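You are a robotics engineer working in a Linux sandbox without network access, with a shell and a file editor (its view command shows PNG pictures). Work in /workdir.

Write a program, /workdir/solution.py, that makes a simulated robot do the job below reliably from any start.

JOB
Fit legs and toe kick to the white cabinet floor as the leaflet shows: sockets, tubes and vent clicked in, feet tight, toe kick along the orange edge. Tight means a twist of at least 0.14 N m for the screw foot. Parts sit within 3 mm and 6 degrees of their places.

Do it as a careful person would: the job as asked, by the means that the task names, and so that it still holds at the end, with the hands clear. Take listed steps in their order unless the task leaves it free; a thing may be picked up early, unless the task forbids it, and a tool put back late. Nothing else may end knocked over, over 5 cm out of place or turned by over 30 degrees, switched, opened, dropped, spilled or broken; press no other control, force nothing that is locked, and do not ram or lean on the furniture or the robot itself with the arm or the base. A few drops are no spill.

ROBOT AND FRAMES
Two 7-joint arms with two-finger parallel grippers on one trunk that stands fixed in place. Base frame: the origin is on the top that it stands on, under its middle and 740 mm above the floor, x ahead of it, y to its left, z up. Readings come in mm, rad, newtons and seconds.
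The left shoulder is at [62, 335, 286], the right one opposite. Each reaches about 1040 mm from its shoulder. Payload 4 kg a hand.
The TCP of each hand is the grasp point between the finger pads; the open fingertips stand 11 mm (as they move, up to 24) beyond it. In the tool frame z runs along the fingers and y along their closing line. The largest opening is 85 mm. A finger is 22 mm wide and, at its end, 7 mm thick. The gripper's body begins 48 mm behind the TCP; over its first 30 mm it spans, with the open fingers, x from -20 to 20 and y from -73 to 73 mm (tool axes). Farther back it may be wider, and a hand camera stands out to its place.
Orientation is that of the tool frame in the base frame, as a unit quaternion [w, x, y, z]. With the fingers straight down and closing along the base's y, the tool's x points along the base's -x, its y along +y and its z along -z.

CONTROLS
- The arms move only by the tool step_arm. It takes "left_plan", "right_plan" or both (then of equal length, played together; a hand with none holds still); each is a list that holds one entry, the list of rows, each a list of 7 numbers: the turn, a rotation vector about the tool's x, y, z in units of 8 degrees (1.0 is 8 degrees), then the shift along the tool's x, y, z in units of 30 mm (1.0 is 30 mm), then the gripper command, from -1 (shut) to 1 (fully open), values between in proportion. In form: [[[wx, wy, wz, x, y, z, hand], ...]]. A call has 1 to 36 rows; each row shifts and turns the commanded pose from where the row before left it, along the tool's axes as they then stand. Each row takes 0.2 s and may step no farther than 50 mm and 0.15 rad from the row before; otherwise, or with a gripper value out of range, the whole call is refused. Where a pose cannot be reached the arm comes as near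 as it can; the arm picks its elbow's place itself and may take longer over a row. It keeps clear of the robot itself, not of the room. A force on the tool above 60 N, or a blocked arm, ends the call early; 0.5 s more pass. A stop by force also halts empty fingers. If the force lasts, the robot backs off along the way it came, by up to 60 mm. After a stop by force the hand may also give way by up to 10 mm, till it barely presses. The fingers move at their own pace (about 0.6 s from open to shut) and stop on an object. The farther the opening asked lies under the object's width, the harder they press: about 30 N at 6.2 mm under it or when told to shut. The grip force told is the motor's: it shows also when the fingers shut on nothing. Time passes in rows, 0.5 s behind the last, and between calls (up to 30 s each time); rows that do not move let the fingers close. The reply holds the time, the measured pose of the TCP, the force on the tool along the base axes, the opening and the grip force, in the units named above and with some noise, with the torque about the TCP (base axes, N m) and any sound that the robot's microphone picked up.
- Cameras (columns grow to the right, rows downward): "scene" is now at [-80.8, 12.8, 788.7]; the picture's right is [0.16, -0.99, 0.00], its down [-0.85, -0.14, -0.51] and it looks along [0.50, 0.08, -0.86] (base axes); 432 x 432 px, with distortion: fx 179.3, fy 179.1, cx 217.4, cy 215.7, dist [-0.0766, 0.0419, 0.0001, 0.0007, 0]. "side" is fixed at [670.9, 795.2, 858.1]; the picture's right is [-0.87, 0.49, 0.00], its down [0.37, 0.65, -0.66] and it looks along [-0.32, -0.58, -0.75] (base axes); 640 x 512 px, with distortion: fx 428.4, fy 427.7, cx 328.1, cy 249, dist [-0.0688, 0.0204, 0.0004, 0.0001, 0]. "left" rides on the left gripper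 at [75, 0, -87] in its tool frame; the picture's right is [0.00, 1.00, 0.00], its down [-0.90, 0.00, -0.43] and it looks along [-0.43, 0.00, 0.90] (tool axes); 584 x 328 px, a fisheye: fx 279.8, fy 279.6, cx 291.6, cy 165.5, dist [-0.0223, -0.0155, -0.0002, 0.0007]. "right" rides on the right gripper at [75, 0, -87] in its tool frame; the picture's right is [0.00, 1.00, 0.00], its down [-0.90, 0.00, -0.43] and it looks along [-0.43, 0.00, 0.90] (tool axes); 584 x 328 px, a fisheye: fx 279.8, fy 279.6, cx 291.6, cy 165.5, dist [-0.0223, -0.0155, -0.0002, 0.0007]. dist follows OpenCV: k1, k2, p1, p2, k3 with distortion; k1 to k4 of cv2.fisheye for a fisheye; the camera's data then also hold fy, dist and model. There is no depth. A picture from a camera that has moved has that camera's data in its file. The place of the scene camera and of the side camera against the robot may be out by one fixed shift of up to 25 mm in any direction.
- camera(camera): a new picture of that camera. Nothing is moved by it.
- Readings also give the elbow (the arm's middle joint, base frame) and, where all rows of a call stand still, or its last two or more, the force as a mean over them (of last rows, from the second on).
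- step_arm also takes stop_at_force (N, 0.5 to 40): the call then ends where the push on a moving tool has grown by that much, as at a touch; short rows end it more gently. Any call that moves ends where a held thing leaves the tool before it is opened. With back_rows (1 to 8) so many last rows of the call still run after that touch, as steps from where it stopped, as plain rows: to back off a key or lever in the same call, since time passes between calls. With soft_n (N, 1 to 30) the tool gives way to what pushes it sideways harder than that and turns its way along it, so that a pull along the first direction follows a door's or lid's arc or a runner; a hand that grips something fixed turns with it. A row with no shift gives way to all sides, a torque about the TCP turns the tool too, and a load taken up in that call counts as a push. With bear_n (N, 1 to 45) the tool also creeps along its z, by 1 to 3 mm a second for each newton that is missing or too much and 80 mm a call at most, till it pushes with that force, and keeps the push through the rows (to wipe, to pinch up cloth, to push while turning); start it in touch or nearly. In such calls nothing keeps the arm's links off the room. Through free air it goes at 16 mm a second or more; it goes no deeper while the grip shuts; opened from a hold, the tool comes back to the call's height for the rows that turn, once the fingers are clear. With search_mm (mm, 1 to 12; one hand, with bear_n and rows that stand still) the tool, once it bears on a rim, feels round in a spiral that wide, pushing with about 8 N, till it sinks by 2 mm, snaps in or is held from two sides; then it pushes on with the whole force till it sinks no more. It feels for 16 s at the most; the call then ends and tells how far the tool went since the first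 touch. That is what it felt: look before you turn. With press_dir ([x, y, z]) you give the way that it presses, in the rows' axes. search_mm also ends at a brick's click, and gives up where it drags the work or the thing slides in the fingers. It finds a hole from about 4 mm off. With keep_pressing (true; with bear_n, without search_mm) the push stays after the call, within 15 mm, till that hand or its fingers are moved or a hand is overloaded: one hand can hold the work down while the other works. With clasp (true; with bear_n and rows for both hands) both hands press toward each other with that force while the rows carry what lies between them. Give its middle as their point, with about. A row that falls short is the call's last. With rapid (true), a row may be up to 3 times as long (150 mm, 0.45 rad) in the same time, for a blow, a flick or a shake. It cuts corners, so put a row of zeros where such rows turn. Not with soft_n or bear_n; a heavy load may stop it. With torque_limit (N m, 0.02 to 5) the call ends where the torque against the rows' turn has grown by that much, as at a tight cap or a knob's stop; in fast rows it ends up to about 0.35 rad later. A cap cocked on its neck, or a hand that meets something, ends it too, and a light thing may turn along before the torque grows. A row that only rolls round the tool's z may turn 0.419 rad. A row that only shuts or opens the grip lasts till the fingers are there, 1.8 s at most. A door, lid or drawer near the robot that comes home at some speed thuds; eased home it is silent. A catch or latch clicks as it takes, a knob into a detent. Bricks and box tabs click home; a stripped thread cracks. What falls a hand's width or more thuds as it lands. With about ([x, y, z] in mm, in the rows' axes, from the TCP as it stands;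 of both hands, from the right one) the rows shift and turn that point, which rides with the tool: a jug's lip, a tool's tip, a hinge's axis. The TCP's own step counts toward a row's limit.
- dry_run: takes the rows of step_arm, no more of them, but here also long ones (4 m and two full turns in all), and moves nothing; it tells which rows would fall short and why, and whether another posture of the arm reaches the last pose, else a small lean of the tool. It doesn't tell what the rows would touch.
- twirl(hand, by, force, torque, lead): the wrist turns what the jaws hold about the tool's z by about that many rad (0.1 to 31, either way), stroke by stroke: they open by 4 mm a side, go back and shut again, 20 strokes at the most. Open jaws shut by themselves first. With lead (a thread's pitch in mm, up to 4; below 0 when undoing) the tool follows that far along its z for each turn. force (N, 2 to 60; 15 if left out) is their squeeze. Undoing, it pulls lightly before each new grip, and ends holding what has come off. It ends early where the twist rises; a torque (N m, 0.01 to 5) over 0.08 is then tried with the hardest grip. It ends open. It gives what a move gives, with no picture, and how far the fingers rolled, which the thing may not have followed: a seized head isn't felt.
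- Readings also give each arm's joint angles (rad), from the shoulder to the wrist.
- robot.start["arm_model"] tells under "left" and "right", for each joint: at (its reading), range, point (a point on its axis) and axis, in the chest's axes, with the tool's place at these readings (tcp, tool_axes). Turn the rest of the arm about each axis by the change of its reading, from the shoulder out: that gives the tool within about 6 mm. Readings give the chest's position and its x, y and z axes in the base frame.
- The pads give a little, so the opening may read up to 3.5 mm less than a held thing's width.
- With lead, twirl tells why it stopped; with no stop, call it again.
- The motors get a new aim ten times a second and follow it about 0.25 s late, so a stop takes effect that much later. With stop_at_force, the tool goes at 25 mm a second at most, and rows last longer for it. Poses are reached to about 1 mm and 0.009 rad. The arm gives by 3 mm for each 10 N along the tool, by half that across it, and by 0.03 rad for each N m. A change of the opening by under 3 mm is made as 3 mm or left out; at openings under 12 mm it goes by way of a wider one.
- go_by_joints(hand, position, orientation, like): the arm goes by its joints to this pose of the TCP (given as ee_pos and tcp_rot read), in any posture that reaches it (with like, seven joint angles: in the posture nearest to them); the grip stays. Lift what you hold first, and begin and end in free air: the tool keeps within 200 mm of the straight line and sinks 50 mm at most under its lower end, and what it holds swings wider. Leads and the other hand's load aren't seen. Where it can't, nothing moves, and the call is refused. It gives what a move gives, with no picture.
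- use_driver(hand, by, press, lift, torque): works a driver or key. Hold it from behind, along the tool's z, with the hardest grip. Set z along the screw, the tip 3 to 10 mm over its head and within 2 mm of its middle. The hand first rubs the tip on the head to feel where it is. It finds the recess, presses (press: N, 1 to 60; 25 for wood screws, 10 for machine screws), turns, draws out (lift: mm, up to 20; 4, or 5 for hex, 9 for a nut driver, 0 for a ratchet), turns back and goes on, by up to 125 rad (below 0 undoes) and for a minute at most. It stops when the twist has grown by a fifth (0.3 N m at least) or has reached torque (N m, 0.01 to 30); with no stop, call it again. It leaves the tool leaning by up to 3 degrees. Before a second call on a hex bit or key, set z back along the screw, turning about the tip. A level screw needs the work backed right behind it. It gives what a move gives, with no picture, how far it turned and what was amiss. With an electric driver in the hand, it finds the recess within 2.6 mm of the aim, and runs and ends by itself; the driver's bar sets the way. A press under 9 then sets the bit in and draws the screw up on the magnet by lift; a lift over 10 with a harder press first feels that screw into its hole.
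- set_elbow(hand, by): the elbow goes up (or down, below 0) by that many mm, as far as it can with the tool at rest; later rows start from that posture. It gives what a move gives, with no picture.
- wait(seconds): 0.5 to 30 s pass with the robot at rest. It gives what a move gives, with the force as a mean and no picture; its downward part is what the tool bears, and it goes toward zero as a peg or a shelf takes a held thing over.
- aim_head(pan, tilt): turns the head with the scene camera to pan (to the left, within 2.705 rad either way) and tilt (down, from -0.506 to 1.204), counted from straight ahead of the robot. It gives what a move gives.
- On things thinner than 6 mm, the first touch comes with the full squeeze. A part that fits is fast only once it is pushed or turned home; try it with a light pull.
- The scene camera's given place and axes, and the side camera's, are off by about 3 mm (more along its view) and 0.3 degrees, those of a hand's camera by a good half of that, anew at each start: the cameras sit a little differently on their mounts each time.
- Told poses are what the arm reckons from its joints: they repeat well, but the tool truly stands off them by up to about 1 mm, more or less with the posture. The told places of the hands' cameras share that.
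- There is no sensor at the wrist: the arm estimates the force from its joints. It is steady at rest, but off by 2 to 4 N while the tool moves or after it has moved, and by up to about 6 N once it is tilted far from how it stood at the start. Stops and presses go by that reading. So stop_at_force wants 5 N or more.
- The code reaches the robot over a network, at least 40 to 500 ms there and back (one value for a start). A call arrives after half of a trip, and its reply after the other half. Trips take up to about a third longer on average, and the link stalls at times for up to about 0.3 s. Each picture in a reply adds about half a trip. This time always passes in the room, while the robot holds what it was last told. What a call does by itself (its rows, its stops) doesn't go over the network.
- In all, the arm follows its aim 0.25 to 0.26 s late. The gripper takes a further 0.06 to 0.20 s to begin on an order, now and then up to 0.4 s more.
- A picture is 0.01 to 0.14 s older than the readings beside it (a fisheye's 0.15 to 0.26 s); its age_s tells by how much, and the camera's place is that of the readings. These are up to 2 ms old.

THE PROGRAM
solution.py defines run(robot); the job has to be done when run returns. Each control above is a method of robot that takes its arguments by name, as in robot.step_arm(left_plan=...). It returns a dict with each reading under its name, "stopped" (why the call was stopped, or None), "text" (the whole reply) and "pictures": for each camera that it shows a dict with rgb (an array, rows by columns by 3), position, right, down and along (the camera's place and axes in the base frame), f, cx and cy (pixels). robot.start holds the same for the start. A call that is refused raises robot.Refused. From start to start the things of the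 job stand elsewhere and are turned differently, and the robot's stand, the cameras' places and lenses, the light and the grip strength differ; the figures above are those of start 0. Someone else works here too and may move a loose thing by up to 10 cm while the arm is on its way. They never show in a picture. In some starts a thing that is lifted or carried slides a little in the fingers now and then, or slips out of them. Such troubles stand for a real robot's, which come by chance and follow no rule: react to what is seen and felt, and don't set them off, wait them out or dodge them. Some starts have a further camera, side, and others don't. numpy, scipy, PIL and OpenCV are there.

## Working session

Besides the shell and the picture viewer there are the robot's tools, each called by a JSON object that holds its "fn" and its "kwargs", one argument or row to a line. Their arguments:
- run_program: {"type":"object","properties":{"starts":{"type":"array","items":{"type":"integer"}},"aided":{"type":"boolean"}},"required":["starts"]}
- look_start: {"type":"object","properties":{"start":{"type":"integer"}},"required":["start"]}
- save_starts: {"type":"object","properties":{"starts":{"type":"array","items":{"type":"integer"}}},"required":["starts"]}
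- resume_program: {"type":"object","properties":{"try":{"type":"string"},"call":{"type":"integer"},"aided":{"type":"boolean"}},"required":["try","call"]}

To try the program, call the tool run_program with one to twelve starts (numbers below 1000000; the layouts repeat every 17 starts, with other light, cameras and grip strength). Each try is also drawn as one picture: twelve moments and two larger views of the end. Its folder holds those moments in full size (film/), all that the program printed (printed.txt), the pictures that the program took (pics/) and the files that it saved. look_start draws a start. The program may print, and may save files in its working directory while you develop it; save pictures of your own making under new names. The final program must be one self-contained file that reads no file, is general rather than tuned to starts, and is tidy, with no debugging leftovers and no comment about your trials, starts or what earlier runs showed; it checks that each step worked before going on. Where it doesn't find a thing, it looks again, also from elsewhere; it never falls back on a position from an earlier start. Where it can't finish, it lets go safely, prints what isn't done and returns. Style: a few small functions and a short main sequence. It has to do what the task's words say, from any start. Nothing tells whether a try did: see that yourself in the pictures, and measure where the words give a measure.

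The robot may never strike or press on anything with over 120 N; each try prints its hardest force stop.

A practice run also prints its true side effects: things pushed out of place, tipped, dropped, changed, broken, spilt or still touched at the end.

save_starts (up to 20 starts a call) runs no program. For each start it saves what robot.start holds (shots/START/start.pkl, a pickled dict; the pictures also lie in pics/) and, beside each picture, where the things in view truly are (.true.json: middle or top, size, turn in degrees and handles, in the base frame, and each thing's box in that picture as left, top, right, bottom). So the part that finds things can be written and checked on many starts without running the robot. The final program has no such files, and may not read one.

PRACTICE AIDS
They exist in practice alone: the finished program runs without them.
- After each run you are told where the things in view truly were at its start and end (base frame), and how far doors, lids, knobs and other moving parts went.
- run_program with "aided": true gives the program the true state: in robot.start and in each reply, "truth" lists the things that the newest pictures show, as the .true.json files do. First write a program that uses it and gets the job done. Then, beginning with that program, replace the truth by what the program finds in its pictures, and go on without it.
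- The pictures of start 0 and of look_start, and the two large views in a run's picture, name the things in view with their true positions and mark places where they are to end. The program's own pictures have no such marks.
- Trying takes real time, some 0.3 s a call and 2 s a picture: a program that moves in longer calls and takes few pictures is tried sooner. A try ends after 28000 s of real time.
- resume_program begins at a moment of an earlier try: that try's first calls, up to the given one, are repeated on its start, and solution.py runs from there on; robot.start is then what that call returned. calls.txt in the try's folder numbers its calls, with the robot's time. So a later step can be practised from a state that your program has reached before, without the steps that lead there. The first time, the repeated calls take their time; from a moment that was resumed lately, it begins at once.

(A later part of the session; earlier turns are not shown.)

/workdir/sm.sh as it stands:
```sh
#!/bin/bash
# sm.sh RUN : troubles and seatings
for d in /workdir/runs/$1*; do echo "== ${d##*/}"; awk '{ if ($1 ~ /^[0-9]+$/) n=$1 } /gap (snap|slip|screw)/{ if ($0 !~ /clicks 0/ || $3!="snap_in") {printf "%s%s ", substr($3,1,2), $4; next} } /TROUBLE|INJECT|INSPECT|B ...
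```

```bash
cd /workdir; ./sm.sh 025 | grep -v "Trying again" | cut -c1-220
```

```text
== 025_start35
sn(0.1,0.6,-0.4) [srch 94] sn(-0.5,1.4,-0.2) sn(0.8,0.2,-0.0) [srch 143] sn(0.5,0.4,-0.2) sl(-0.0,0.1,0.2) sl(1.1,-0.7,0.4) sn(0.8,0.8,-0.4) 
232: unseen gap BARE 0.16 
262: ranked gap INSPECT 0.79(252,168,55,u1.00) 0.40(252,168,55,u-1.00) tube(252.8,168.8,55.5) yaw0.0 up1.00 T(-1.2,-0.2,-0.5) y-30.0 t0 
sn(0.7,0.9,-0.3) sn(0.5,1.5,0.1) [srch 344] sn(1.6,5.3,-2.7) sc(2.1,0.6,2.4) sc(1.4,0.3,2.1) sc(0.7,0.3,1.8) sc(1.3,1.0,3.7) 
477: INJECT seat toe kick
480: the toe kick has slipped out
sl(-0.5,-0.4,103.7) 
492: ranked gap INSPECT 0.68(159,176,66,u1.00) 0.10(162,173,78,u1.00) toe kick(159.8,176.5,66.1) yaw175.0 up1.00 T(-1.2,-0.5,0.1) y-95.0 t0 
sl(0.3,0.4,0.1) 
515: measure_board gap measured (-98.2,0.0,21.7)  clip(-68.2,125.5,32.0) y0 t0  clip(-70.3,-125.6,32.0) y0 t0 board(-97.4,0.5,66.0) y0 t0 [7s]
515: choose 6.6 left vent(432.7,295.3,9.5) yaw1.0 up0.00 fit=DRAG[-20.  30.] w0 toolz(-0.00,-0.34,-0.94) hold(-32,8,19) [6s]
ev1.4 ev0.6 
562: the fingers did not get hold of the vent
565: measure_board gap measured (-98.4,0.2,21.7)  clip(-68.2,125.5,32.0) y0 t0  clip(-70.3,-125.6,32.0) y0 t0 board(-97.4,0.5,66.0) y0 t0 [13s]
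586: ranked gap INSPECT 0.64(589,-91,60,u0.00) 0.21(564,-124,9,u0.00) vent(589.6,-91.2,60.5) yaw179.5 up0.00 T(-0.4,-0.2,0.5) y19.0 t90 
ev0.0 ev0.3 
613: INJECT lift vent
616: the vent has slipped out
639: ranked gap INSPECT 0.70(532,0,11,u-0.00) 0.37(538,-14,19,u1.00) vent(532.1,0.1,11.0) yaw84.9 up-0.00 
644: measure_board gap measured (-98.4,1.2,21.7)  clip(-68.2,125.5,32.0) y0 t0  clip(-70.3,-125.6,32.0) y0 t0 board(-97.4,0.5,66.0) y0 t0 [22s]
ev-3.6 ev2.8 ev1.3 
679: it found no way there; nothing moved
ev0.8 
706: INJECT lift vent
709: the vent has slipped out
727: ranked gap INSPECT 0.73(550,-124,18,u-1.00) 0.73(550,-124,18,u1.00) vent(550.8,-124.2,19.0) yaw-176.1 up-1.00 
731: measure_board gap measured (-98.5,-0.1,21.7)  clip(-68.2,125.5,32.0) y0 t0  clip(-70.3,-125.6,32.0) y0 t0 board(-97.4,0.5,66.0) y0 t0 [13s]
ev-2.8 
744: it found no way there; nothing moved
ev2.3 ev0.8 ev0.3 
769: INJECT y error -1.7
sn(-0.7,2.7,-0.5) 
782: measure_board gap measured (-98.8,4.9,21.7)  clip(-70.3,126.4,32.0) y0 t0  clip(-71.4,-124.7,32.0) y0 t0 board(-99.9,6.3,66.0) y0 t0 [10s]
793: measure_board gap measured (-99.1,0.5,21.7)  clip(-70.2,125.4,32.0) y0 t0  clip(-71.4,-124.7,32.0) y0 t0 board(-99.5,1.3,66.0) y0 t0 [8s]
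793: PRINT All parts are fitted.

== 025_start36
sn(0.0,-0.2,-0.1) [srch 92] sn(3.3,0.9,0.0) 
112: INJECT seat socket
115: the socket has slipped out
125: ranked gap INSPECT 0.58(283,-138,34,u1.00) 0.26(283,-138,36,u-1.00) socket(283.6,-138.3,34.1) yaw3.6 up1.00 T(-0.4,-0.3,-1.9) y2.0 t0 
[srch 141] sn(1.6,5.5,-0.3) 
158: INJECT hover socket
160: the socket has slipped out
170: ranked gap INSPECT 0.58(400,-134,35,u1.00) 0.31(399,-131,27,u1.00) socket(400.7,-134.9,35.1) yaw-3.3 up1.00 T(0.7,0.1,-1.9) y-94.0 t0 
sn(-0.4,-0.9,-1.3) sl(0.2,0.1,0.0) [srch 231] sl(2.2,-0.3,4.8) 
252: it found no way there; nothing moved
sn(0.2,2.4,2.8) 
292: ranked gap INSPECT 0.77(293,-425,15,u0.00) -0.28(273,-413,37,u1.00) tube(294.0,-425.4,15.7) yaw174.1 up0.00 T(-0.0,-0.4,-0.3) y84.0 t89 
301: INJECT lift tube
304: the tube has slipped out
320: ranked gap INSPECT 0.42(160,-260,14,u-0.01) 0.31(170,-266,15,u0.00) tube(160.3,-260.1,14.6) yaw-5.7 up-0.01 T(-0.7,-1.1,-0.4) y144.0 t90 
344: ranked gap INSPECT 0.37(576,-142,15,u0.00) -0.13(591,-132,37,u1.00) tube(576.9,-142.5,15.7) yaw-9.0 up0.00 T(-0.1,-0.5,0.7) y-9.0 t90 
368: it found no way there; nothing moved
sn(-0.6,1.1,-0.3) 
394: no way to grasp a tube
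sn(0.6,0.1,0.0) 
492: the tube has slipped out
508: ranked gap INSPECT 0.83(160,-268,15,u0.00) 0.47(169,-275,15,u0.00) tube(160.0,-268.3,15.7) yaw142.7 up0.00 T(0.0,-0.3,-0.3) y-127.0 t89 
543: it found no way there; nothing moved
sn(0.9,0.1,-1.0) sc(-1.1,1.5,2.3) sc(-1.2,1.8,3.2) sc(1.9,-0.2,3.6) sc(0.3,0.5,2.7) sl(0.7,0.4,2.9) 
694: measure_board gap measured (-98.4,1.3,21.7)  clip(-67.4,126.0,32.0) y0 t0  clip(-70.9,-125.4,32.0) y0 t0 board(-97.0,2.8,66.0) y-1 t0 [6s]
ev0.3 ev0.5 
708: INJECT y error -1.7
sn(1.0,1.2,-0.7) 
722: measure_board gap measured (-98.5,-0.4,21.7)  clip(-67.4,126.0,32.0) y-1 t0  clip(-69.9,-125.4,32.0) y0 t0 board(-97.2,0.8,66.0) y-1 t0 [6s]
722: PRINT All parts are fitted.

== 025_start37
sn(-0.3,-0.2,0.2) [srch 91] sn(0.2,0.3,0.2) [srch 114] sn(3.8,0.8,-0.1) [srch 139] sn(0.2,0.6,0.2) 
156: the fingers did not get hold of the clip
176: ranked gap INSPECT 0.80(303,145,13,u1.00) 0.59(308,137,13,u1.00) clip(303.0,145.4,14.0) yaw-173.1 up1.00 T(1.0,-0.6,-0.0) y-83.0 t0 
sl(1.1,-0.4,0.6) sl(0.3,-0.3,-0.1) sn(0.5,0.6,-0.2) sn(-0.4,0.1,0.5) sn(0.0,-0.3,-0.1) sn(0.3,0.3,-1.0) sc(-1.2,1.3,5.3) sc(0.6,-0.6,3.4) sc(-1.8,0.9,3.2) sc(-2.4,1.1,2.3) 
435: INJECT seat toe kick
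438: the toe kick has slipped out
sl(0.5,-0.1,98.4) 
448: ranked gap INSPECT 0.66(240,-185,66,u1.00) 0.01(244,-184,83,u1.00) toe kick(240.3,-185.4,66.3) yaw1.4 up1.00 T(0.3,-0.4,0.3) y-89.0 t0 
sl(0.3,-1.5,0.2) 
471: measure_board gap measured (-98.0,-0.9,21.7)  clip(-67.2,-125.8,32.0) y1 t0  clip(-68.8,124.2,32.0) y1 t0 board(-97.0,-1.3,66.0) y1 t0 [7s]
471: choose 0.6 left vent(486.7,-11.6,19.0) yaw-1.9 up1.00 fit=DRAG[-20.  40.] w0 toolz(0.00,-0.00,-1.00) hold(0,0,62) [7s]
ev0.2 
495: INJECT hover vent
497: the vent has slipped out
509: ranked gap INSPECT 0.73(240,-188,91,u1.00) 0.38(240,-188,128,u1.00) vent(240.4,-188.2,91.8) yaw1.3 up1.00 
509: the toe kick cannot be looked at
ev1.8 ev0.9 
523: INJECT y error 0.5
527: INJECT seat vent
530: the vent has slipped out
542: ranked gap INSPECT 0.70(241,-190,91,u1.00) 0.35(241,-190,128,u1.00) vent(241.3,-190.5,91.4) yaw1.3 up1.00 
542: the toe kick cannot be looked at
553: INJECT lift vent
556: the vent has slipped out
568: ranked gap INSPECT 0.32(252,-191,96,u0.99) 0.28(215,-197,9,u0.00) vent(252.6,-191.6,97.0) yaw1.1 up0.99 
568: the toe kick cannot be looked at
580: the fingers did not get hold of the vent
583: measure_board gap measured (-98.2,-2.6,21.7)  clip(-67.2,-124.8,32.0) y0 t0  clip(-67.8,124.2,32.0) y0 t0 board(-97.1,-3.3,66.0) y0 t0 [5s]
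609: ranked gap INSPECT 0.08(220,-16,60,u0.00) 0.04(247,-12,36,u1.00) vent(220.5,-16.3,60.5) yaw142.1 up0.00 
623: ranked gap INSPECT 0.16(190,-248,9,u0.00) 0.15(185,-246,2,u0.30) vent(190.5,-248.8,9.5) yaw-110.5 up0.00 
636: ranked gap INSPECT 0.12(293,-44,78,u0.00) 0.02(271,-16,37,u1.00) vent(293.8,-44.1,78.5) yaw84.5 up0.00 
703: ranked gap INSPECT 0.39(519,-430,14,u0.19) 0.39(519,-430,14,u-0.19) vent(520.0,-430.4,14.9) yaw-168.4 up0.19 
714: the fingers did not get hold of the vent
718: measure_board gap measured (-98.1,-1.6,21.7)  clip(-67.2,-124.8,32.0) y0 t0  clip(-67.8,124.2,32.0) y0 t0 board(-97.1,-3.3,66.0) y0 t0 [7s]
740: ranked gap INSPECT 0.37(517,-472,3,u0.20) 0.37(517,-472,3,u-0.20) vent(517.6,-472.7,3.4) yaw-179.3 up0.20 
740: no way to grasp a vent
744: measure_board gap measured (-98.2,-2.3,21.7)  clip(-67.2,-124.8,32.0) y0 t0  clip(-67.8,124.2,32.0) y0 t0 board(-97.1,-3.3,66.0) y0 t0 [13s]
781: it found no way there; nothing moved
790: choose 5.8 right vent(400.7,-535.7,9.5) yaw90.1 up0.00 fit=DRAG[ 10. -20.] w0 toolz(0.00,0.00,-1.00) hold(-34,0,19) [6s]
823: ranked gap INSPECT 0.35(520,-487,16,u-0.17) 0.35(517,-430,0,u0.16) vent(520.3,-487.6,16.9) yaw179.8 up-0.17 
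823: no way to grasp a vent
827: measure_board gap measured (-98.2,-2.4,21.7)  clip(-67.2,-124.8,32.0) y0 t0  clip(-67.8,124.2,32.0) y0 t0 board(-97.1,-3.3,66.0) y0 t0 [16s]
865: choose 5.8 right vent(400.7,-536.6,9.5) yaw90.1 up0.00 fit=DRAG[ 10. -20.] w0 toolz(0.00,-0.00,-1.00) hold(-34,0,19) [7s]
898: ranked gap INSPECT 0.35(517,-508,0,u-0.16) 0.35(517,-508,0,u0.16) vent(517.4,-508.7,0.7) yaw178.1 up-0.16 
898: no way to grasp a vent
901: measure_board gap measured (-98.3,-2.3,21.7)  clip(-67.2,-124.8,32.0) y0 t0  clip(-67.8,124.2,32.0) y0 t0 board(-97.1,-3.3,66.0) y0 t0 [18s]
965: ranked gap INSPECT 0.40(519,-465,15,u-0.20) 0.27(517,-472,3,u-0.21) vent(520.0,-465.7,15.8) yaw-173.9 up-0.20 
976: the fingers did not get hold of the vent
979: measure_board gap measured (-98.2,-2.7,21.7)  clip(-67.2,-124.8,32.0) y0 t0  clip(-67.8,124.2,32.0) y0 t0 board(-97.1,-3.3,66.0) y0 t0 [6s]
1000: ranked gap INSPECT 0.38(517,-520,3,u0.20) 0.33(517,-505,3,u0.20) vent(517.7,-520.2,3.2) yaw179.0 up0.20 
1000: no way to grasp a vent
1003: measure_board gap measured (-98.2,-2.5,21.7)  clip(-67.2,-124.8,32.0) y0 t0  clip(-67.8,124.2,32.0) y0 t0 board(-97.1,-3.3,66.0) y0 t0 [13s]
1040: it found no way there; nothing moved
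1073: ranked gap INSPECT 0.36(517,-457,3,u-0.20) 0.36(517,-457,3,u0.20) vent(517.7,-457.2,3.1) yaw-179.5 up-0.20 
1073: no way to grasp a vent
1077: measure_board gap measured (-98.3,-2.5,21.7)  clip(-67.2,-124.8,32.0) y0 t0  clip(-67.8,124.2,32.0) y0 t0 board(-97.1,-3.3,66.0) y0 t0 [16s]
1115: choose 5.9 right vent(400.3,-536.6,9.5) yaw90.1 up0.00 fit=DRAG[ 10. -30.] w0 toolz(0.00,-0.00,-1.00) hold(-34,0,19) [6s]
1149: ranked gap INSPECT 0.32(440,-497,18,u-0.25) 0.32(440,-497,18,u0.25) vent(440.5,-497.5,18.9) yaw-163.1 up-0.25 
1157: the vent has slipped out
1174: ranked gap INSPECT 0.36(452,-494,13,u0.97) 0.29(452,-500,14,u-0.96) vent(452.4,-494.3,14.0) yaw-0.0 up0.97 
1178: measure_board gap measured (-98.3,-2.4,21.7)  clip(-67.2,-124.8,32.0) y0 t0  clip(-67.8,124.2,32.0) y0 t0 board(-97.1,-3.3,66.0) y0 t0 [13s]
1188: the fingers did not get hold of the vent
1192: measure_board gap measured (-98.3,-2.4,21.7)  clip(-67.2,-124.8,32.0) y0 t0  clip(-67.8,124.2,32.0) y0 t0 board(-97.1,-3.3,66.0) y0 t0 [7s]
1214: ranked gap INSPECT 0.32(399,-536,11,u0.12) 0.31(399,-536,11,u-0.12) vent(399.9,-536.9,11.2) yaw-89.8 up0.12 
1214: choose 6.8 right vent(399.9,-536.9,11.2) yaw-89.8 up0.12 fit=DRAG[ 10. -30.] w0 toolz(0.00,-0.00,-1.00) hold(-35,0,23) [8s]
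1224: PRINT Not finished: a vent could not be fitted. Not fitted: vent x1.

== 025_start41
sn(0.2,0.2,0.3) 
93: the arm stopped on its way: stopped (left hand): the held thing left the tool; the commanded pose is now the measured one
112: ranked gap INSPECT 0.56(326,-11,35,u1.00) 0.28(326,-11,36,u-1.00) socket(326.1,-11.0,35.3) yaw8.2 up1.00 T(0.1,-0.0,-1.7) y-171.0 t0 
sn(-0.1,-0.4,-1.5) sn(0.4,-0.3,0.0) sn(1.0,0.2,0.5) sl(-0.6,-0.2,0.3) sl(0.5,-0.1,0.1) sn(0.1,-0.8,0.7) sn(0.3,-0.4,0.0) sn(1.0,-0.4,-0.1) sn(0.6,-0.5,1.5) sc(-1.8,-0.4,2.8) 
372: INJECT seat foot
375: the foot has slipped out
sc(-0.0,0.3,116.2) 
385: ranked gap INSPECT 0.74(281,-14,100,u1.00) 0.17(266,-6,43,u0.00) foot(281.1,-14.8,100.9) yaw-0.1 up1.00 T(0.1,0.2,-1.1) y4.0 t0 
394: INJECT lift foot
397: the foot has slipped out
407: ranked gap INSPECT 0.17(260,-17,36,u0.45) 0.09(262,-10,43,u0.00) foot(260.4,-17.0,36.0) yaw-0.9 up0.45 
427: ranked gap INSPECT -0.66(60,8,25,u0.00) -0.97(99,3,21,u-1.00) foot(60.7,8.2,25.3) yaw137.5 up0.00 
440: ranked gap INSPECT -0.98(120,106,18,u0.45) foot(120.5,106.5,18.0) yaw-58.7 up0.45 
450: ranked gap INSPECT -0.52(231,194,43,u0.00) -0.56(227,200,34,u0.07) foot(231.1,194.3,43.3) yaw67.2 up0.00 
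502: ranked gap INSPECT 0.07(472,254,19,u0.35) -0.07(474,251,25,u0.00) foot(472.5,254.9,19.1) yaw-169.1 up0.35 
514: ranked gap INSPECT 0.47(222,-214,21,u1.00) -0.05(209,-210,21,u0.67) foot(222.5,-214.3,21.7) yaw0.0 up1.00 T(-0.5,0.7,-0.3) y133.0 t0 
527: ranked gap INSPECT -0.15(508,-41,25,u0.00) -0.20(507,-44,17,u0.04) foot(508.4,-41.6,25.3) yaw-43.0 up0.00 
sc(2.5,-1.7,2.2) sc(0.5,0.5,3.4) 
618: it found no way there; nothing moved
635: ranked gap INSPECT -0.00(513,-317,25,u0.00) -0.14(511,-320,18,u0.45) foot(514.0,-317.2,25.3) yaw-142.0 up0.00 
649: ranked gap INSPECT -0.04(508,-51,18,u0.45) -0.13(511,-44,25,u0.00) foot(508.7,-51.6,18.0) yaw2.5 up0.45 
663: ranked gap INSPECT 0.01(514,-18,25,u0.00) -0.12(515,-26,18,u0.45) foot(514.1,-18.7,25.3) yaw-91.3 up0.00 
713: ranked gap INSPECT -0.08(17,24,25,u0.00) -0.30(24,28,25,u0.00) foot(17.6,24.3,25.3) yaw-26.1 up0.00 
727: ranked gap INSPECT 0.02(515,-315,25,u0.00) -0.14(511,-319,18,u0.45) foot(515.1,-315.2,25.3) yaw-147.7 up0.00 
742: ranked gap INSPECT -0.02(512,-18,19,u0.06) -0.14(515,-23,25,u0.00) foot(512.5,-18.7,19.2) yaw-78.1 up0.06 
798: ranked gap INSPECT 0.13(474,255,22,u0.30) -0.13(469,259,18,u0.45) foot(474.9,255.5,22.8) yaw177.1 up0.30 
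811: ranked gap INSPECT -0.10(519,-147,14,u0.29) -0.15(513,-154,21,u-1.00) foot(519.5,-148.0,14.1) yaw-165.3 up0.29 
811: PRINT Not finished: no foot is to be found. Not fitted: toe kick x1, foot x1, vent x1.

== 025_start61
sn(0.2,-0.2,0.2) 
85: the fingers did not get hold of the socket
105: ranked gap INSPECT 0.55(288,468,17,u1.00) 0.27(288,468,18,u-1.00) socket(288.3,468.3,17.2) yaw4.6 up1.00 T(0.3,0.3,-1.8) y108.0 t0 
118: INJECT seat socket
121: the socket has slipped out
131: ranked gap INSPECT 0.59(379,25,34,u1.00) 0.26(379,24,36,u-1.00) socket(379.2,25.1,34.3) yaw2.0 up1.00 T(0.2,0.1,-1.7) y92.0 t0 
sn(0.2,-0.4,-0.7) sn(0.4,0.6,-0.2) sn(-0.0,0.2,0.2) 
207: INJECT lift clip
210: the clip has slipped out
226: ranked gap INSPECT 0.83(402,464,13,u1.00) 0.57(395,468,13,u1.00) clip(402.8,464.0,14.0) yaw31.1 up1.00 T(-0.2,0.0,-0.0) y121.0 t0 
sl(-0.5,-0.5,-0.2) sl(-0.5,0.8,-0.4) sn(-0.1,0.4,-0.0) 
329: INJECT lift tube
332: the tube has slipped out
349: ranked gap INSPECT 0.68(166,-264,18,u-0.03) 0.30(168,-269,18,u0.19) tube(167.0,-264.5,18.3) yaw-33.3 up-0.03 T(1.0,-0.5,2.3) y13.0 t89 
361: it found no way there; nothing moved
sn(-0.3,0.9,-1.9) 
399: INJECT seat tube
402: the tube has slipped out
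412: ranked gap INSPECT 0.36(267,19,59,u0.98) 0.29(262,21,65,u1.00) tube(267.3,19.4,59.6) yaw0.4 up0.98 T(6.3,-0.6,-3.4) y-162.0 t0 
[srch 428] 
430: the tube did not click
462: ranked gap INSPECT -0.45(457,-33,37,u-1.00) -0.76(441,-10,37,u-1.00) tube(457.8,-33.7,37.5) yaw180.0 up-1.00 
474: ranked gap INSPECT 0.46(481,195,8,u-0.14) 0.29(479,199,15,u0.00) tube(481.1,195.9,8.7) yaw-73.2 up-0.14 
sn(-1.0,-0.6,-1.1) 
496: no way to grasp a tube
sn(0.6,-0.3,-0.5) sc(-2.1,1.3,3.1) sc(0.9,0.3,3.5) sc(-0.3,1.3,2.9) sc(0.3,-1.2,2.3) sl(0.1,-0.4,-0.2) 
691: measure_board gap measured (-98.2,0.6,21.7)  clip(-69.4,-124.7,32.0) y0 t0  clip(-68.6,126.5,32.0) y-1 t0 board(-98.0,1.4,66.0) y0 t0 [7s]
ev0.6 ev0.4 
735: ranked gap INSPECT 0.29(372,309,9,u-0.07) 0.13(347,309,78,u0.00) vent(372.6,309.1,9.4) yaw90.6 up-0.07 
746: ranked gap INSPECT 0.41(312,141,27,u0.00) 0.37(312,154,27,u0.00) vent(312.4,141.2,27.5) yaw-90.1 up0.00 
ev0.4 ev-0.4 ev0.4 ev0.3 ev-0.2 ev0.2 ev1.2 
807: INJECT y error 0.8
sn(-0.1,0.5,-1.3) 
820: measure_board gap measured (-98.4,0.3,21.7)  clip(-69.4,-125.7,32.0) y0 t0  clip(-69.7,125.5,32.0) y-1 t0 board(-98.0,0.4,66.0) y0 t0 [7s]
820: PRINT All parts are fitted.

== 025_start74
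sn(0.3,-0.2,-0.2) 
88: INJECT hover socket
90: the socket has slipped out
100: ranked gap INSPECT 0.57(264,146,34,u1.00) 0.27(264,146,36,u-1.00) socket(264.5,146.6,34.9) yaw0.6 up1.00 T(-1.5,1.6,-1.1) y90.0 t0 
[srch 116] sn(4.9,3.6,0.4) sn(0.5,-0.2,0.0) 
154: INJECT lift socket
157: the socket has slipped out
177: ranked gap INSPECT 0.54(256,401,18,u-1.00) 0.19(256,401,18,u1.00) socket(256.0,401.8,18.5) yaw150.0 up-1.00 T(-1.0,0.8,-0.5) y-115.0 t180 
209: the socket has slipped out
225: ranked gap INSPECT 0.43(349,228,24,u-0.22) 0.16(351,228,24,u0.60) socket(349.1,228.1,24.6) yaw-132.1 up-0.22 T(-0.9,1.1,-0.4) y96.0 t102 
236: it found no way there; nothing moved
257: the arm stopped on its way: stopped (left hand): the held thing left the tool; the commanded pose is now the measured one
276: ranked gap INSPECT 0.67(409,-49,36,u1.00) 0.29(408,-48,36,u-1.00) socket(409.1,-49.1,36.5) yaw0.0 up1.00 T(0.1,0.9,-0.5) y2.0 t0 
[srch 295] sn(0.9,-3.0,-1.2) sl(-0.2,-0.6,0.3) sl(-0.1,0.0,0.3) sn(-0.4,-0.8,-0.5) 
423: it found no way there; nothing moved
sn(0.7,-0.6,0.0) sn(1.1,-1.1,-0.6) 
499: INJECT lift tube
502: the tube has slipped out
514: ranked gap INSPECT 0.49(57,-405,15,u0.00) 0.18(64,-404,8,u0.03) tube(57.0,-405.9,15.7) yaw8.5 up0.00 T(0.0,1.1,-0.3) y-171.0 t89 
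sn(0.1,-0.7,-0.7) sc(1.5,-2.3,5.3) sc(1.3,-1.5,4.3) sc(0.0,-0.7,3.2) sc(-0.8,-0.8,2.1) 
689: INJECT seat toe kick
692: the toe kick has slipped out
sl(-0.8,0.5,107.4) 
705: ranked gap INSPECT 0.69(228,37,66,u1.00) 0.08(231,34,78,u1.00) toe kick(228.7,37.6,66.2) yaw-4.5 up1.00 T(-1.3,1.6,0.2) y-95.0 t0 
721: INJECT seat toe kick
724: the toe kick has slipped out
sl(-0.2,-1.0,106.9) 
737: ranked gap INSPECT 0.70(229,41,65,u1.00) 0.09(232,38,79,u1.00) toe kick(229.1,41.5,65.8) yaw175.1 up1.00 T(-1.9,1.5,-0.2) y-95.0 t0 
sl(0.3,0.4,0.3) 
761: measure_board gap measured (-99.6,-0.2,21.7)  clip(-69.2,125.4,32.0) y0 t0  clip(-69.3,-125.5,32.0) y0 t0 board(-98.2,-1.6,66.0) y0 t0 [5s]
761: no way to grasp a vent
764: measure_board gap measured (-100.0,-0.4,21.7)  clip(-69.2,125.4,32.0) y0 t0  clip(-69.3,-125.5,32.0) y0 t0 board(-98.2,-1.6,66.0) y0 t0 [5s]
805: no way to grasp a vent
809: measure_board gap measured (-99.4,-0.0,21.7)  clip(-69.2,125.4,32.0) y0 t0  clip(-69.3,-125.5,32.0) y0 t0 board(-98.2,-1.6,66.0) y0 t0 [9s]
849: no way to grasp a vent
854: measure_board gap measured (-99.2,-0.1,21.7)  clip(-69.2,125.4,32.0) y0 t0  clip(-69.3,-125.5,32.0) y0 t0 board(-98.2,-1.6,66.0) y0 t0 [7s]
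893: no way to grasp a vent
897: measure_board gap measured (-99.1,-0.2,21.7)  clip(-69.2,125.4,32.0) y0 t0  clip(-69.3,-125.5,32.0) y0 t0 board(-98.2,-1.6,66.0) y0 t0 [10s]
938: no way to grasp a vent
942: measure_board gap measured (-99.1,-0.2,21.7)  clip(-69.2,125.4,32.0) y0 t0  clip(-69.3,-125.5,32.0) y0 t0 board(-98.2,-1.6,66.0) y0 t0 [11s]
982: no way to grasp a vent
987: measure_board gap measured (-99.1,-0.1,21.7)  clip(-69.2,125.4,32.0) y0 t0  clip(-69.3,-125.5,32.0) y0 t0 board(-98.2,-1.6,66.0) y0 t0 [8s]
1026: no way to grasp a vent
1030: measure_board gap measured (-99.2,-0.2,21.7)  clip(-69.2,125.4,32.0) y0 t0  clip(-69.3,-125.5,32.0) y0 t0 board(-98.2,-1.6,66.0) y0 t0 [9s]
1071: no way to grasp a vent
1075: measure_board gap measured (-99.2,-0.2,21.7)  clip(-69.2,125.4,32.0) y0 t0  clip(-69.3,-125.5,32.0) y0 t0 board(-98.2,-1.6,66.0) y0 t0 [8s]
1115: no way to grasp a vent
1120: measure_board gap measured (-99.1,-0.1,21.7)  clip(-69.2,125.4,32.0) y0 t0  clip(-69.3,-125.5,32.0) y0 t0 board(-98.2,-1.6,66.0) y0 t0 [7s]
1180: ranked gap INSPECT 0.33(517,-231,2,u-0.14) 0.33(517,-231,2,u0.14) vent(517.3,-231.7,2.3) yaw-179.7 up-0.14 
1180: no way to grasp a vent
1184: measure_board gap measured (-99.1,-0.7,21.7)  clip(-69.2,125.4,32.0) y0 t0  clip(-69.3,-125.5,32.0) y0 t0 board(-98.2,-1.6,66.0) y0 t0 [14s]
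1249: ranked gap INSPECT 0.37(516,-308,0,u0.18) 0.33(516,-308,1,u-0.17) vent(516.6,-308.5,-0.4) yaw179.4 up0.18 
1249: no way to grasp a vent
1253: measure_board gap measured (-99.1,-0.8,21.7)  clip(-69.2,125.4,32.0) y0 t0  clip(-69.3,-125.5,32.0) y0 t0 board(-98.2,-1.6,66.0) y0 t0 [16s]
1291: it found no way there; nothing moved
1311: ranked gap INSPECT 0.36(516,-306,0,u-0.15) 0.31(516,-306,0,u0.15) vent(516.8,-306.2,-0.1) yaw178.4 up-0.15 
1311: no way to grasp a vent
1314: measure_board gap measured (-99.0,-0.9,21.7)  clip(-69.2,125.4,32.0) y0 t0  clip(-69.3,-125.5,32.0) y0 t0 board(-98.2,-1.6,66.0) y0 t0 [14s]
1365: ranked gap INSPECT 0.32(517,-339,1,u0.14) 0.31(516,-308,0,u0.15) vent(517.5,-339.4,1.1) yaw169.5 up0.14 
1365: no way to grasp a vent
1368: measure_board gap measured (-99.0,-0.9,21.7)  clip(-69.2,125.4,32.0) y0 t0  clip(-69.3,-125.5,32.0) y0 t0 board(-98.2,-1.6,66.0) y0 t0 [15s]
1420: ranked gap INSPECT 0.32(399,-342,8,u0.91) 0.23(399,-333,9,u0.00) vent(399.9,-342.2,8.1) yaw90.2 up0.91 
1420: no way to grasp a vent
1424: measure_board gap measured (-99.0,-0.9,21.7)  clip(-69.2,125.4,32.0) y0 t0  clip(-69.3,-125.5,32.0) y0 t0 board(-98.2,-1.6,66.0) y0 t0 [13s]
1462: it found no way there; nothing moved
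1482: ranked gap INSPECT 0.25(399,-334,16,u0.15) 0.25(399,-334,16,u-0.15) vent(399.1,-334.6,16.6) yaw92.5 up0.15 
1492: ranked gap INSPECT 0.31(516,-306,-1,u0.15) 0.31(516,-306,-1,u-0.15) vent(516.7,-306.0,-1.0) yaw179.3 up0.15 
1492: no way to grasp a vent
1495: measure_board gap measured (-99.0,-0.9,21.7)  clip(-69.2,125.4,32.0) y0 t0  clip(-69.3,-125.5,32.0) y0 t0 board(-98.2,-1.6,66.0) y0 t0 [12s]
1546: ranked gap INSPECT 0.32(516,-308,0,u-0.15) 0.31(517,-323,0,u-0.15) vent(516.8,-308.5,-0.9) yaw179.4 up-0.15 
1546: no way to grasp a vent
1549: measure_board gap measured (-98.9,-0.9,21.7)  clip(-69.2,125.4,32.0) y0 t0  clip(-69.3,-125.5,32.0) y0 t0 board(-98.2,-1.6,66.0) y0 t0 [14s]
1601: ranked gap INSPECT 0.25(517,-308,2,u-0.15) 0.24(517,-309,1,u0.15) vent(517.2,-308.4,2.1) yaw-179.6 up-0.15 
1614: ranked gap INSPECT 0.41(478,155,9,u0.00) 0.23(490,147,24,u-0.95) vent(478.6,155.7,9.5) yaw-177.6 up0.00 
1614: no way to grasp a vent
1618: measure_board gap measured (-99.0,-0.8,21.7)  clip(-69.2,125.4,32.0) y0 t0  clip(-69.3,-125.5,32.0) y0 t0 board(-98.2,-1.6,66.0) y0 t0 [11s]
1655: it found no way there; nothing moved
1676: ranked gap INSPECT 0.34(517,-231,2,u0.15) 0.30(517,-231,2,u-0.15) vent(517.0,-232.0,2.2) yaw-176.7 up0.15 
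1676: no way to grasp a vent
1680: measure_board gap measured (-98.9,-1.0,21.7)  clip(-69.2,125.4,32.0) y0 t0  clip(-69.3,-125.5,32.0) y0 t0 board(-98.2,-1.6,66.0) y0 t0 [13s]
1731: ranked gap INSPECT 0.29(518,-334,7,u-0.16) 0.29(518,-335,8,u0.16) vent(518.2,-335.0,7.2) yaw133.2 up-0.16 
1741: ranked gap INSPECT 0.30(516,-231,0,u0.15) 0.30(516,-231,0,u-0.15) vent(517.0,-231.3,0.9) yaw177.8 up0.15 
1741: no way to grasp a vent
1745: measure_board gap measured (-98.9,-0.9,21.7)  clip(-69.2,125.4,32.0) y0 t0  clip(-69.3,-125.5,32.0) y0 t0 board(-98.2,-1.6,66.0) y0 t0 [12s]
1797: ranked gap INSPECT 0.26(400,-342,8,u0.92) 0.16(400,-333,9,u0.00) vent(400.1,-342.3,8.0) yaw90.1 up0.92 
1807: ranked gap INSPECT 0.34(439,-292,17,u0.21) 0.34(439,-292,17,u-0.21) vent(439.8,-292.6,17.3) yaw152.1 up0.21 
1807: no way to grasp a vent
1810: measure_board gap measured (-98.9,-1.0,21.7)  clip(-69.2,125.4,32.0) y0 t0  clip(-69.3,-125.5,32.0) y0 t0 board(-98.2,-1.6,66.0) y0 t0 [11s]
1848: it found no way there; nothing moved
1878: ranked gap INSPECT 0.40(519,-308,21,u0.08) 0.20(509,-305,18,u-1.00) vent(519.1,-308.9,21.1) yaw146.2 up0.08 
1889: the fingers did not get hold of the vent
1893: measure_board gap measured (-99.0,-0.3,21.7)  clip(-69.2,125.4,32.0) y0 t0  clip(-69.3,-125.5,32.0) y0 t0 board(-98.2,-1.6,66.0) y0 t0 [6s]
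1914: ranked gap INSPECT 0.34(519,-306,22,u0.08) 0.25(518,-313,9,u0.00) vent(519.1,-306.4,22.2) yaw159.1 up0.08 
1924: the fingers did not get hold of the vent
1928: measure_board gap measured (-99.1,0.2,21.7)  clip(-69.2,125.4,32.0) y0 t0  clip(-69.3,-125.5,32.0) y0 t0 board(-98.2,-1.6,66.0) y0 t0 [7s]
1939: the fingers did not get hold of the vent
1942: measure_board gap measured (-99.1,-0.1,21.7)  clip(-69.2,125.4,32.0) y0 t0  clip(-69.3,-125.5,32.0) y0 t0 board(-98.2,-1.6,66.0) y0 t0 [5s]
1963: ranked gap INSPECT 0.31(516,-281,1,u0.18) 0.31(516,-255,1,u0.18) vent(516.8,-281.4,1.1) yaw-170.7 up0.18 
1963: no way to grasp a vent
1967: measure_board gap measured (-99.1,-0.6,21.7)  clip(-69.2,125.4,32.0) y0 t0  clip(-69.3,-125.5,32.0) y0 t0 board(-98.2,-1.6,66.0) y0 t0 [14s]
2020: ranked gap INSPECT 0.27(517,-271,3,u0.20) 0.27(517,-271,3,u-0.20) vent(517.3,-271.7,3.4) yaw179.3 up0.20 
2030: ranked gap INSPECT 0.27(517,-306,2,u-0.15) 0.27(517,-306,2,u0.15) vent(517.3,-306.3,2.0) yaw177.5 up-0.15 
2039: ranked gap INSPECT 0.16(-66,-85,19,u-1.00) 0.16(-66,-85,19,u1.00) vent(-66.7,-85.5,19.0) yaw-172.7 up-1.00 
2093: ranked gap INSPECT 0.35(440,-292,17,u-0.21) 0.34(452,-294,15,u0.98) vent(440.1,-293.0,17.5) yaw149.8 up-0.21 
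2093: no way to grasp a vent
2096: measure_board gap measured (-99.1,-0.7,21.7)  clip(-69.2,125.4,32.0) y0 t0  clip(-69.3,-125.5,32.0) y0 t0 board(-98.2,-1.6,66.0) y0 t0 [12s]
2096: PRINT Not finished: a vent could not be fitted. Not fitted: vent x1.
```

```bash
cd /workdir; cat src/a_geom.py src/b_parts.py
```

```text
"""Fit sockets, clips, tubes, feet, toe kick and vent to the cabinet floor.

Lengths are in mm, poses are 4x4 matrices in the base frame, and angles given to frame() are in degrees.
"""
from collections import namedtuple
from contextlib import suppress
from copy import copy
from dataclasses import dataclass, field
from functools import cached_property, lru_cache
from itertools import product

import cv2
import numpy as np
from numpy.linalg import inv, norm
from scipy.spatial.transform import Rotation

HANDS = ("left", "right")


class Trouble(Exception):
    """A step did not work out, and may be tried again."""


class Refusal(Trouble):
    """The robot would not take a call."""


class Defeat(Exception):
    """The job cannot be finished."""


# ---------------------------------------------------------------- frames

def frame(x=0.0, y=0.0, z=0.0, yaw=0.0, pitch=0.0, roll=0.0):
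    pose = np.eye(4)
    pose[:3, :3] = Rotation.from_euler("ZYX", [yaw, pitch, roll], degrees=True).as_matrix()
    pose[:3, 3] = x, y, z
    return pose


def apply(pose, points):
    """Carry points (n, 3) by one pose or by a stack of poses."""
    return points @ pose[..., :3, :3].swapaxes(-1, -2) + pose[..., None, :3, 3]


def shifted(pose, x=0.0, y=0.0, z=0.0):
    moved = pose.copy()
    moved[..., :3, 3] += x, y, z
    return moved


def turn_of(pose):
    return Rotation.from_matrix(pose[..., :3, :3]).as_rotvec()


def unit(vectors):
    return vectors / np.maximum(norm(vectors, axis=-1, keepdims=True), 1e-9)


def lattice(*axes):
    return np.stack(np.meshgrid(*axes, indexing="ij"), -1)


# ---------------------------------------------------------------- solids

HOLLOW, DARK, LIGHT, METAL, WHITE, ROBOT = range(1, 7)


class Box(namedtuple("Box", "low high shade")):
    def edges(self, spacing, eye=None):
        """Points along the edges, and the edges' directions."""
        points, ways = [], []
        for axis in range(3):
            ticks = [[a, b] for a, b in zip(self.low, self.high)]
            count = int(np.ceil((self.high[axis] - self.low[axis]) / spacing))
            ticks[axis] = np.linspace(*ticks[axis], 2 * count + 1)[1::2]
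            points.append(lattice(*ticks).reshape(-1, 3))
            ways.append(np.tile(np.eye(3)[axis], (4 * count, 1)))
        return np.vstack(points), np.vstack(ways)

    def skin(self, spacing):
        ticks = [np.linspace(a, b, int(np.ceil((b - a) / spacing)) + 1) for a, b in zip(self.low, self.high)]
        points = lattice(*ticks).reshape(-1, 3)
        return points[((points == self.low) | (points == self.high)).any(1)]

    def moved(self, pose):
        """The box at a pose that keeps its faces square to the axes."""
        return Box(*np.sort(apply(pose, np.array([self.low, self.high])), axis=0), self.shade)

    def entry(self, eye, rays):
        """How far each ray goes before it meets the box."""
        a, b = (self.low - eye) / rays, (self.high - eye) / rays
        near, far = np.minimum(a, b).max(-1), np.maximum(a, b).min(-1)
        return np.where((near < far) & (far > 0), near, np.inf)


class Round(namedtuple("Round", "radius bore low high shade x y", defaults=(0.0, 0.0))):
    """A cylinder along z; hollow if the radius of its bore is above zero."""

    def edges(self, spacing, eye=None):
        """Points along the rims and the two outlines seen from the eye, and their directions."""
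        points, ways = [], []
        for radius, z in product({self.radius, self.bore} - {0}, (self.low, self.high)):
            angles = np.linspace(0, 2 * np.pi, max(12, int(2 * np.pi * radius / spacing)), endpoint=False)
            points.append(np.c_[radius * np.cos(angles), radius * np.sin(angles), 0 * angles + z])
            ways.append(np.c_[-np.sin(angles), np.cos(angles), 0 * angles])
        if eye is not None:
            x, y = eye[0] - self.x, eye[1] - self.y
            half = np.arccos(min(1.0, self.radius / (np.hypot(x, y) + 1e-9)))
            heights = np.arange(self.low + spacing / 2, self.high, spacing)
            for angle in np.arctan2(y, x) + np.array([-half, half]):
                points.append(lattice([self.radius * np.cos(angle)], [self.radius * np.sin(angle)], heights)[0, 0])
                ways.append(np.tile([0.0, 0.0, 1.0], (len(heights), 1)))
        return np.vstack(points) + [self.x, self.y, 0], np.vstack(ways)

    def skin(self, spacing):
        angles = np.linspace(0, 2 * np.pi, 4 * int(np.ceil(1.6 * self.radius / spacing)), endpoint=False)
        heights = np.linspace(self.low, self.high, int(np.ceil((self.high - self.low) / spacing)) + 1)
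        angles, heights = lattice(angles, heights).reshape(-1, 2).T
        return np.c_[self.x + self.radius * np.cos(angles), self.y + self.radius * np.sin(angles), heights]

    def moved(self, pose):
        """The cylinder at a pose that keeps it upright."""
        x, y, z = apply(pose, np.array([[self.x, self.y, 0]]))[0]
        return self._replace(low=self.low + z, high=self.high + z, x=x, y=y)

    def entry(self, eye, rays):
        """How far each ray goes before it meets the cylinder."""
        offset, flat = eye[:2] - (self.x, self.y), rays[..., :2]
        square = (flat ** 2).sum(-1)
        middle = -(flat @ offset) / square
        miss = offset @ offset - middle ** 2 * square
        outer, inner = (np.sqrt(np.maximum(r * r - miss, 0) / square) for r in (self.radius, self.bore))
        a, b = (self.low - eye[2]) / rays[..., 2], (self.high - eye[2]) / rays[..., 2]
        near, far = np.maximum(np.minimum(a, b), middle - outer), np.minimum(np.maximum(a, b), middle + outer)
        near = np.where(abs(near - middle) < inner, middle + inner, near)
        return np.where((near < far) & (far > 0), near, np.inf)


def box(xs, ys, zs, shade):
    return Box(*np.sort(np.array([xs, ys, zs], float)).T, shade)


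# ---------------------------------------------------------------- the gripper

def tip_reach(width):
    """How far the fingertips stand beyond the TCP at this opening."""
    return 24 - 13 * (min(width, 85) / 85) ** 2.7


def finger_solids(width):
    tip, half = tip_reach(width), width / 2
    solids = []
    for side in (-1, 1):
        solids += [box((-11, 11), (side * half, side * (half + 7.5)), (tip - 38, tip), ROBOT),
                   box((-13, 13), (side * (half + 5), side * (half + 15)), (tip - 50, tip - 18), ROBOT),
                   box((-19, 19), (side * half, side * (half + 31)), (-50, tip - 42), ROBOT)]
    return solids


def body_solids(width):
    """The links behind the fingers, which fold in as these close, and the housing with the camera."""
    half = min(73, width / 2 + 48)
    return [box((-20, 20), (-half, half), (-100, -48), ROBOT), box((-20, 20), (-73, 73), (-100, width / 4 - 69), ROBOT),
            box((-58, 66), (-40, 40), (-125, -79), ROBOT), box((64, 101), (-28, 28), (-118, -80), ROBOT),
            box((-46, 82), (-46, 46), (-185, -125), ROBOT)]


def grown(solid, margin):
    return Box(solid.low - margin, solid.high + margin, solid.shade)


@lru_cache(None)
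def gripper_points(width, margin=0.0):
    """Points on the gripper in the tool frame; the body always has some room round it."""
    fingers = [grown(solid, margin).skin(6 if i % 3 == 0 else 14) for i, solid in enumerate(finger_solids(width))]
    return np.vstack(fingers + [grown(solid, 5 + margin).skin(24) for solid in body_solids(width)])


# ---------------------------------------------------------------- the parts

USUAL, RARE, SHAKY = range(3)


@dataclass(eq=False)
class Kind:
    """A sort of part, drawn as it stands when fitted, with z up and its lowest point at z = 0."""
    name: str
    solids: list
    leans: list                                 # (pitch, roll, rarity) of each way that it can rest
    symmetry: int = 1                           # equal looks in a full turn about z; 0 for a round part
    pinches: list = field(default_factory=list)

    @cached_property
    def points(self):
        return np.vstack([solid.skin(5) for solid in self.solids])

    @cached_property
    def middle(self):
        return (self.points.min(0) + self.points.max(0)) / 2

    @cached_property
    def radius(self):
        return norm(self.points - self.middle, axis=1).max()

    @cached_property
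    def rests(self):
        """Its resting poses on the plane z = 0, with its middle over the origin."""
        rests = [frame(pitch=pitch, roll=roll) @ frame(*-self.middle) for pitch, roll, _ in self.leans]
        return [shifted(rest, z=-apply(rest, self.points)[:, 2].min()) for rest in rests]

    def yaws(self, rest, step):
        """The headings that look different in this resting pose."""
        if abs(rest[2, 2]) < 0.99:
            return np.arange(0, 360, step)
        return np.arange(0, 360 / self.symmetry, step) if self.symmetry else [0]

    @cached_property
    def grasps(self):
        """Tool poses in the part's frame, with the width and cost of each; only the part's looks tell them apart."""
        found = []
        for (origin, width, cost), tilt, side in product(self.pinches, range(-180, 180, 15), (0, 180)):
            if not self.symmetry and (side or tilt and abs(origin[2, 1]) > 0.99):
                continue
            solids = finger_solids(width + 1.5) + body_solids(width)
            for depth in (9, 6.5, 4, 1.5):
                pose = origin @ frame(yaw=side) @ frame(pitch=tilt) @ frame(z=depth - tip_reach(width))
                points = apply(inv(pose), self.points)
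                if not any(((points > s.low - [1, 0, 1]) & (points < s.high + [1, 0, 1])).all(1).any() for s in solids):
                    found.append((pose, width, cost + (9 - depth) / 12))
        return tuple(map(np.array, zip(*found)))

    def cast(self, eye, rays):
        """The depth and shade that rays from the eye meet, all in the part's frame."""
        depths = np.array([solid.entry(eye, rays + 1e-9) for solid in self.solids])
        depth = depths.min(0)
        return depth, np.where(depth < np.inf, np.array([solid.shade for solid in self.solids])[depths.argmin(0)], 0)


@dataclass(eq=False)
class Thing:
    kind: Kind
    pose: np.ndarray
    sure: int = 0           # 1 if it was set down here, 2 if it has been looked at from several sides
    belief: float = 0.0     # for the vent: how much speaks for its being the way up that the pose has it
    drags: int = 0

    @property
    def middle(self):
        return apply(self.pose, self.kind.middle[None])[0]

    @property
    def points(self):
        return apply(self.pose, self.kind.points)


Pinch = namedtuple("Pinch", "pose width cost")      # origin between the pads, y along their closing line; cost of its use


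def pinch(z, width, cost=0.0, y=0.0, yaw=0.0, roll=0.0):
    return Pinch(frame(0, y, z, yaw) @ frame(pitch=180) @ frame(roll=roll), width, cost)


SIGNS = list(product((-1, 1), repeat=2))
LEGS = [(59.0 * x, 125.0 * y) for x, y in SIGNS]    # the cabinet floor's x runs from its orange edge to its back
PEGS = [(13.5 * x, 13.5 * y) for x, y in SIGNS]
PANEL_TOP = 18.0

PANEL = Kind("cabinet floor", [box((-113, 113), (-180, 180), (0, PANEL_TOP), WHITE)]
             + [Round(3.7, 0, 17, PANEL_TOP + 0.01, HOLLOW, x + a, y + b) for x, y in LEGS for a, b in PEGS],
             [(0, 0, USUAL)], 2)
PANEL_FACE = box((-113, 113), (-180, 180), (PANEL_TOP, PANEL_TOP), WHITE).skin(30)
SOCKET = Kind("socket", [Round(24.9, 0, 11, 19.5, DARK), Round(21.2, 17.3, 19.5, 37, DARK),
                         Round(17.3, 0, 19.5, 36.9, HOLLOW)] + [Round(3.1, 0, 0, 11, DARK, *peg) for peg in PEGS],
              [(0, 0, USUAL), (102, 0, RARE), (53, 0, SHAKY), (180, 0, RARE)], 0,
              [pinch(30, 42), pinch(15.5, 49, 2)])
CLIP = Kind("clip", [Round(29.3, 25, 0, 13.8, LIGHT), box((28.6, 31.4), (-13, 13), (0, 28), LIGHT),
                     box((31.4, 45.5), (-13, 13), (0, 3.7), LIGHT), box((45.5, 48.3), (-13, 13), (0, 22), LIGHT),
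                     box((47.2, 50.4), (-13, 13), (22, 28), LIGHT)],
            [(0, 0, USUAL), (194, 0, RARE), (84.5, 0, RARE), (20, 90, SHAKY), (20, -90, SHAKY)], 1,
            [pinch(9, 58.5, abs(yaw) / 150, yaw=yaw) for yaw in range(-45, 46, 15)])
TUBE = Kind("tube", [Round(15.4, 0, 0, 63, DARK), Round(15.7, 11.5, 63, 75, LIGHT), Round(11.5, 0, 63, 74.9, HOLLOW)],
            [(0, 0, USUAL), (90, 0, USUAL), (180, 0, RARE)], 0,
            [pinch(46, 31), pinch(58, 31, 0.3), pinch(68, 31, 0.8), pinch(30, 31, 0.5), pinch(9, 31, 1.2),
             pinch(37.5, 75, 0.5, roll=90)])
FOOT = Kind("foot", [Round(9.2, 0, 0, 32, DARK), Round(25.3, 0, 32, 42.5, DARK), Round(19.3, 0, 42.5, 43.4, LIGHT)],
            [(0, 0, USUAL), (63, 0, RARE), (90, 0, SHAKY), (180, 0, RARE)], 0,
            [pinch(37.5, 50.5), pinch(14, 18.4, 0.5)])
BOARD = Kind("toe kick", [box((-6, 6), (-175, 175), (0, 50), DARK)]
             + [box((-6, 6), (54.5 * y, 175 * y), (50, 88), DARK) for y in (-1, 1)], [(0, 0, USUAL)], 2,
             [pinch(38, 12, yaw=90)])
VENT = Kind("vent", [box((-6, 6), (-54.5, 54.5), (0, 38), METAL)]
            + [box((6.5 * x, 9.5 * x), (48 * y, 60.5 * y), (0, 38), METAL) for x, y in SIGNS],
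            [(0, 0, USUAL), (90, 0, USUAL), (0, 90, RARE), (180, 0, RARE)], 2,
            [pinch(22, 12, abs(y) / 30, y, 90) for y in (-30, 0, 30)]
            + [pinch(19, 38, 0.3, y, 90, 90) for y in (-30, 0, 30)])

VENT_CORE = Kind("vent without its chamfers", VENT.solids[:1] + [
    Box(lip.low + [0, 0, 3.2], lip.high - [0, 0, 3.2], METAL) for lip in VENT.solids[1:]], [])
# The ends of lines on a lip of the vent, and whether there is an edge with (1) or without (-1) a chamfer at its foot.
CHAMFER_LINES = [((8.2, 60.5, 0.3), (7.1, 60.5, 2.2), 1), ((8.3, 55, 0), (8.3, 60, 0), 1), ((6.5, 55, 3.2), (6.5, 60, 3.2), 1),
                 ((6.5, 60.5, 0.3), (6.5, 60.5, 2.2), -1), ((6.5, 55, 0), (6.5, 60, 0), -1)]
```

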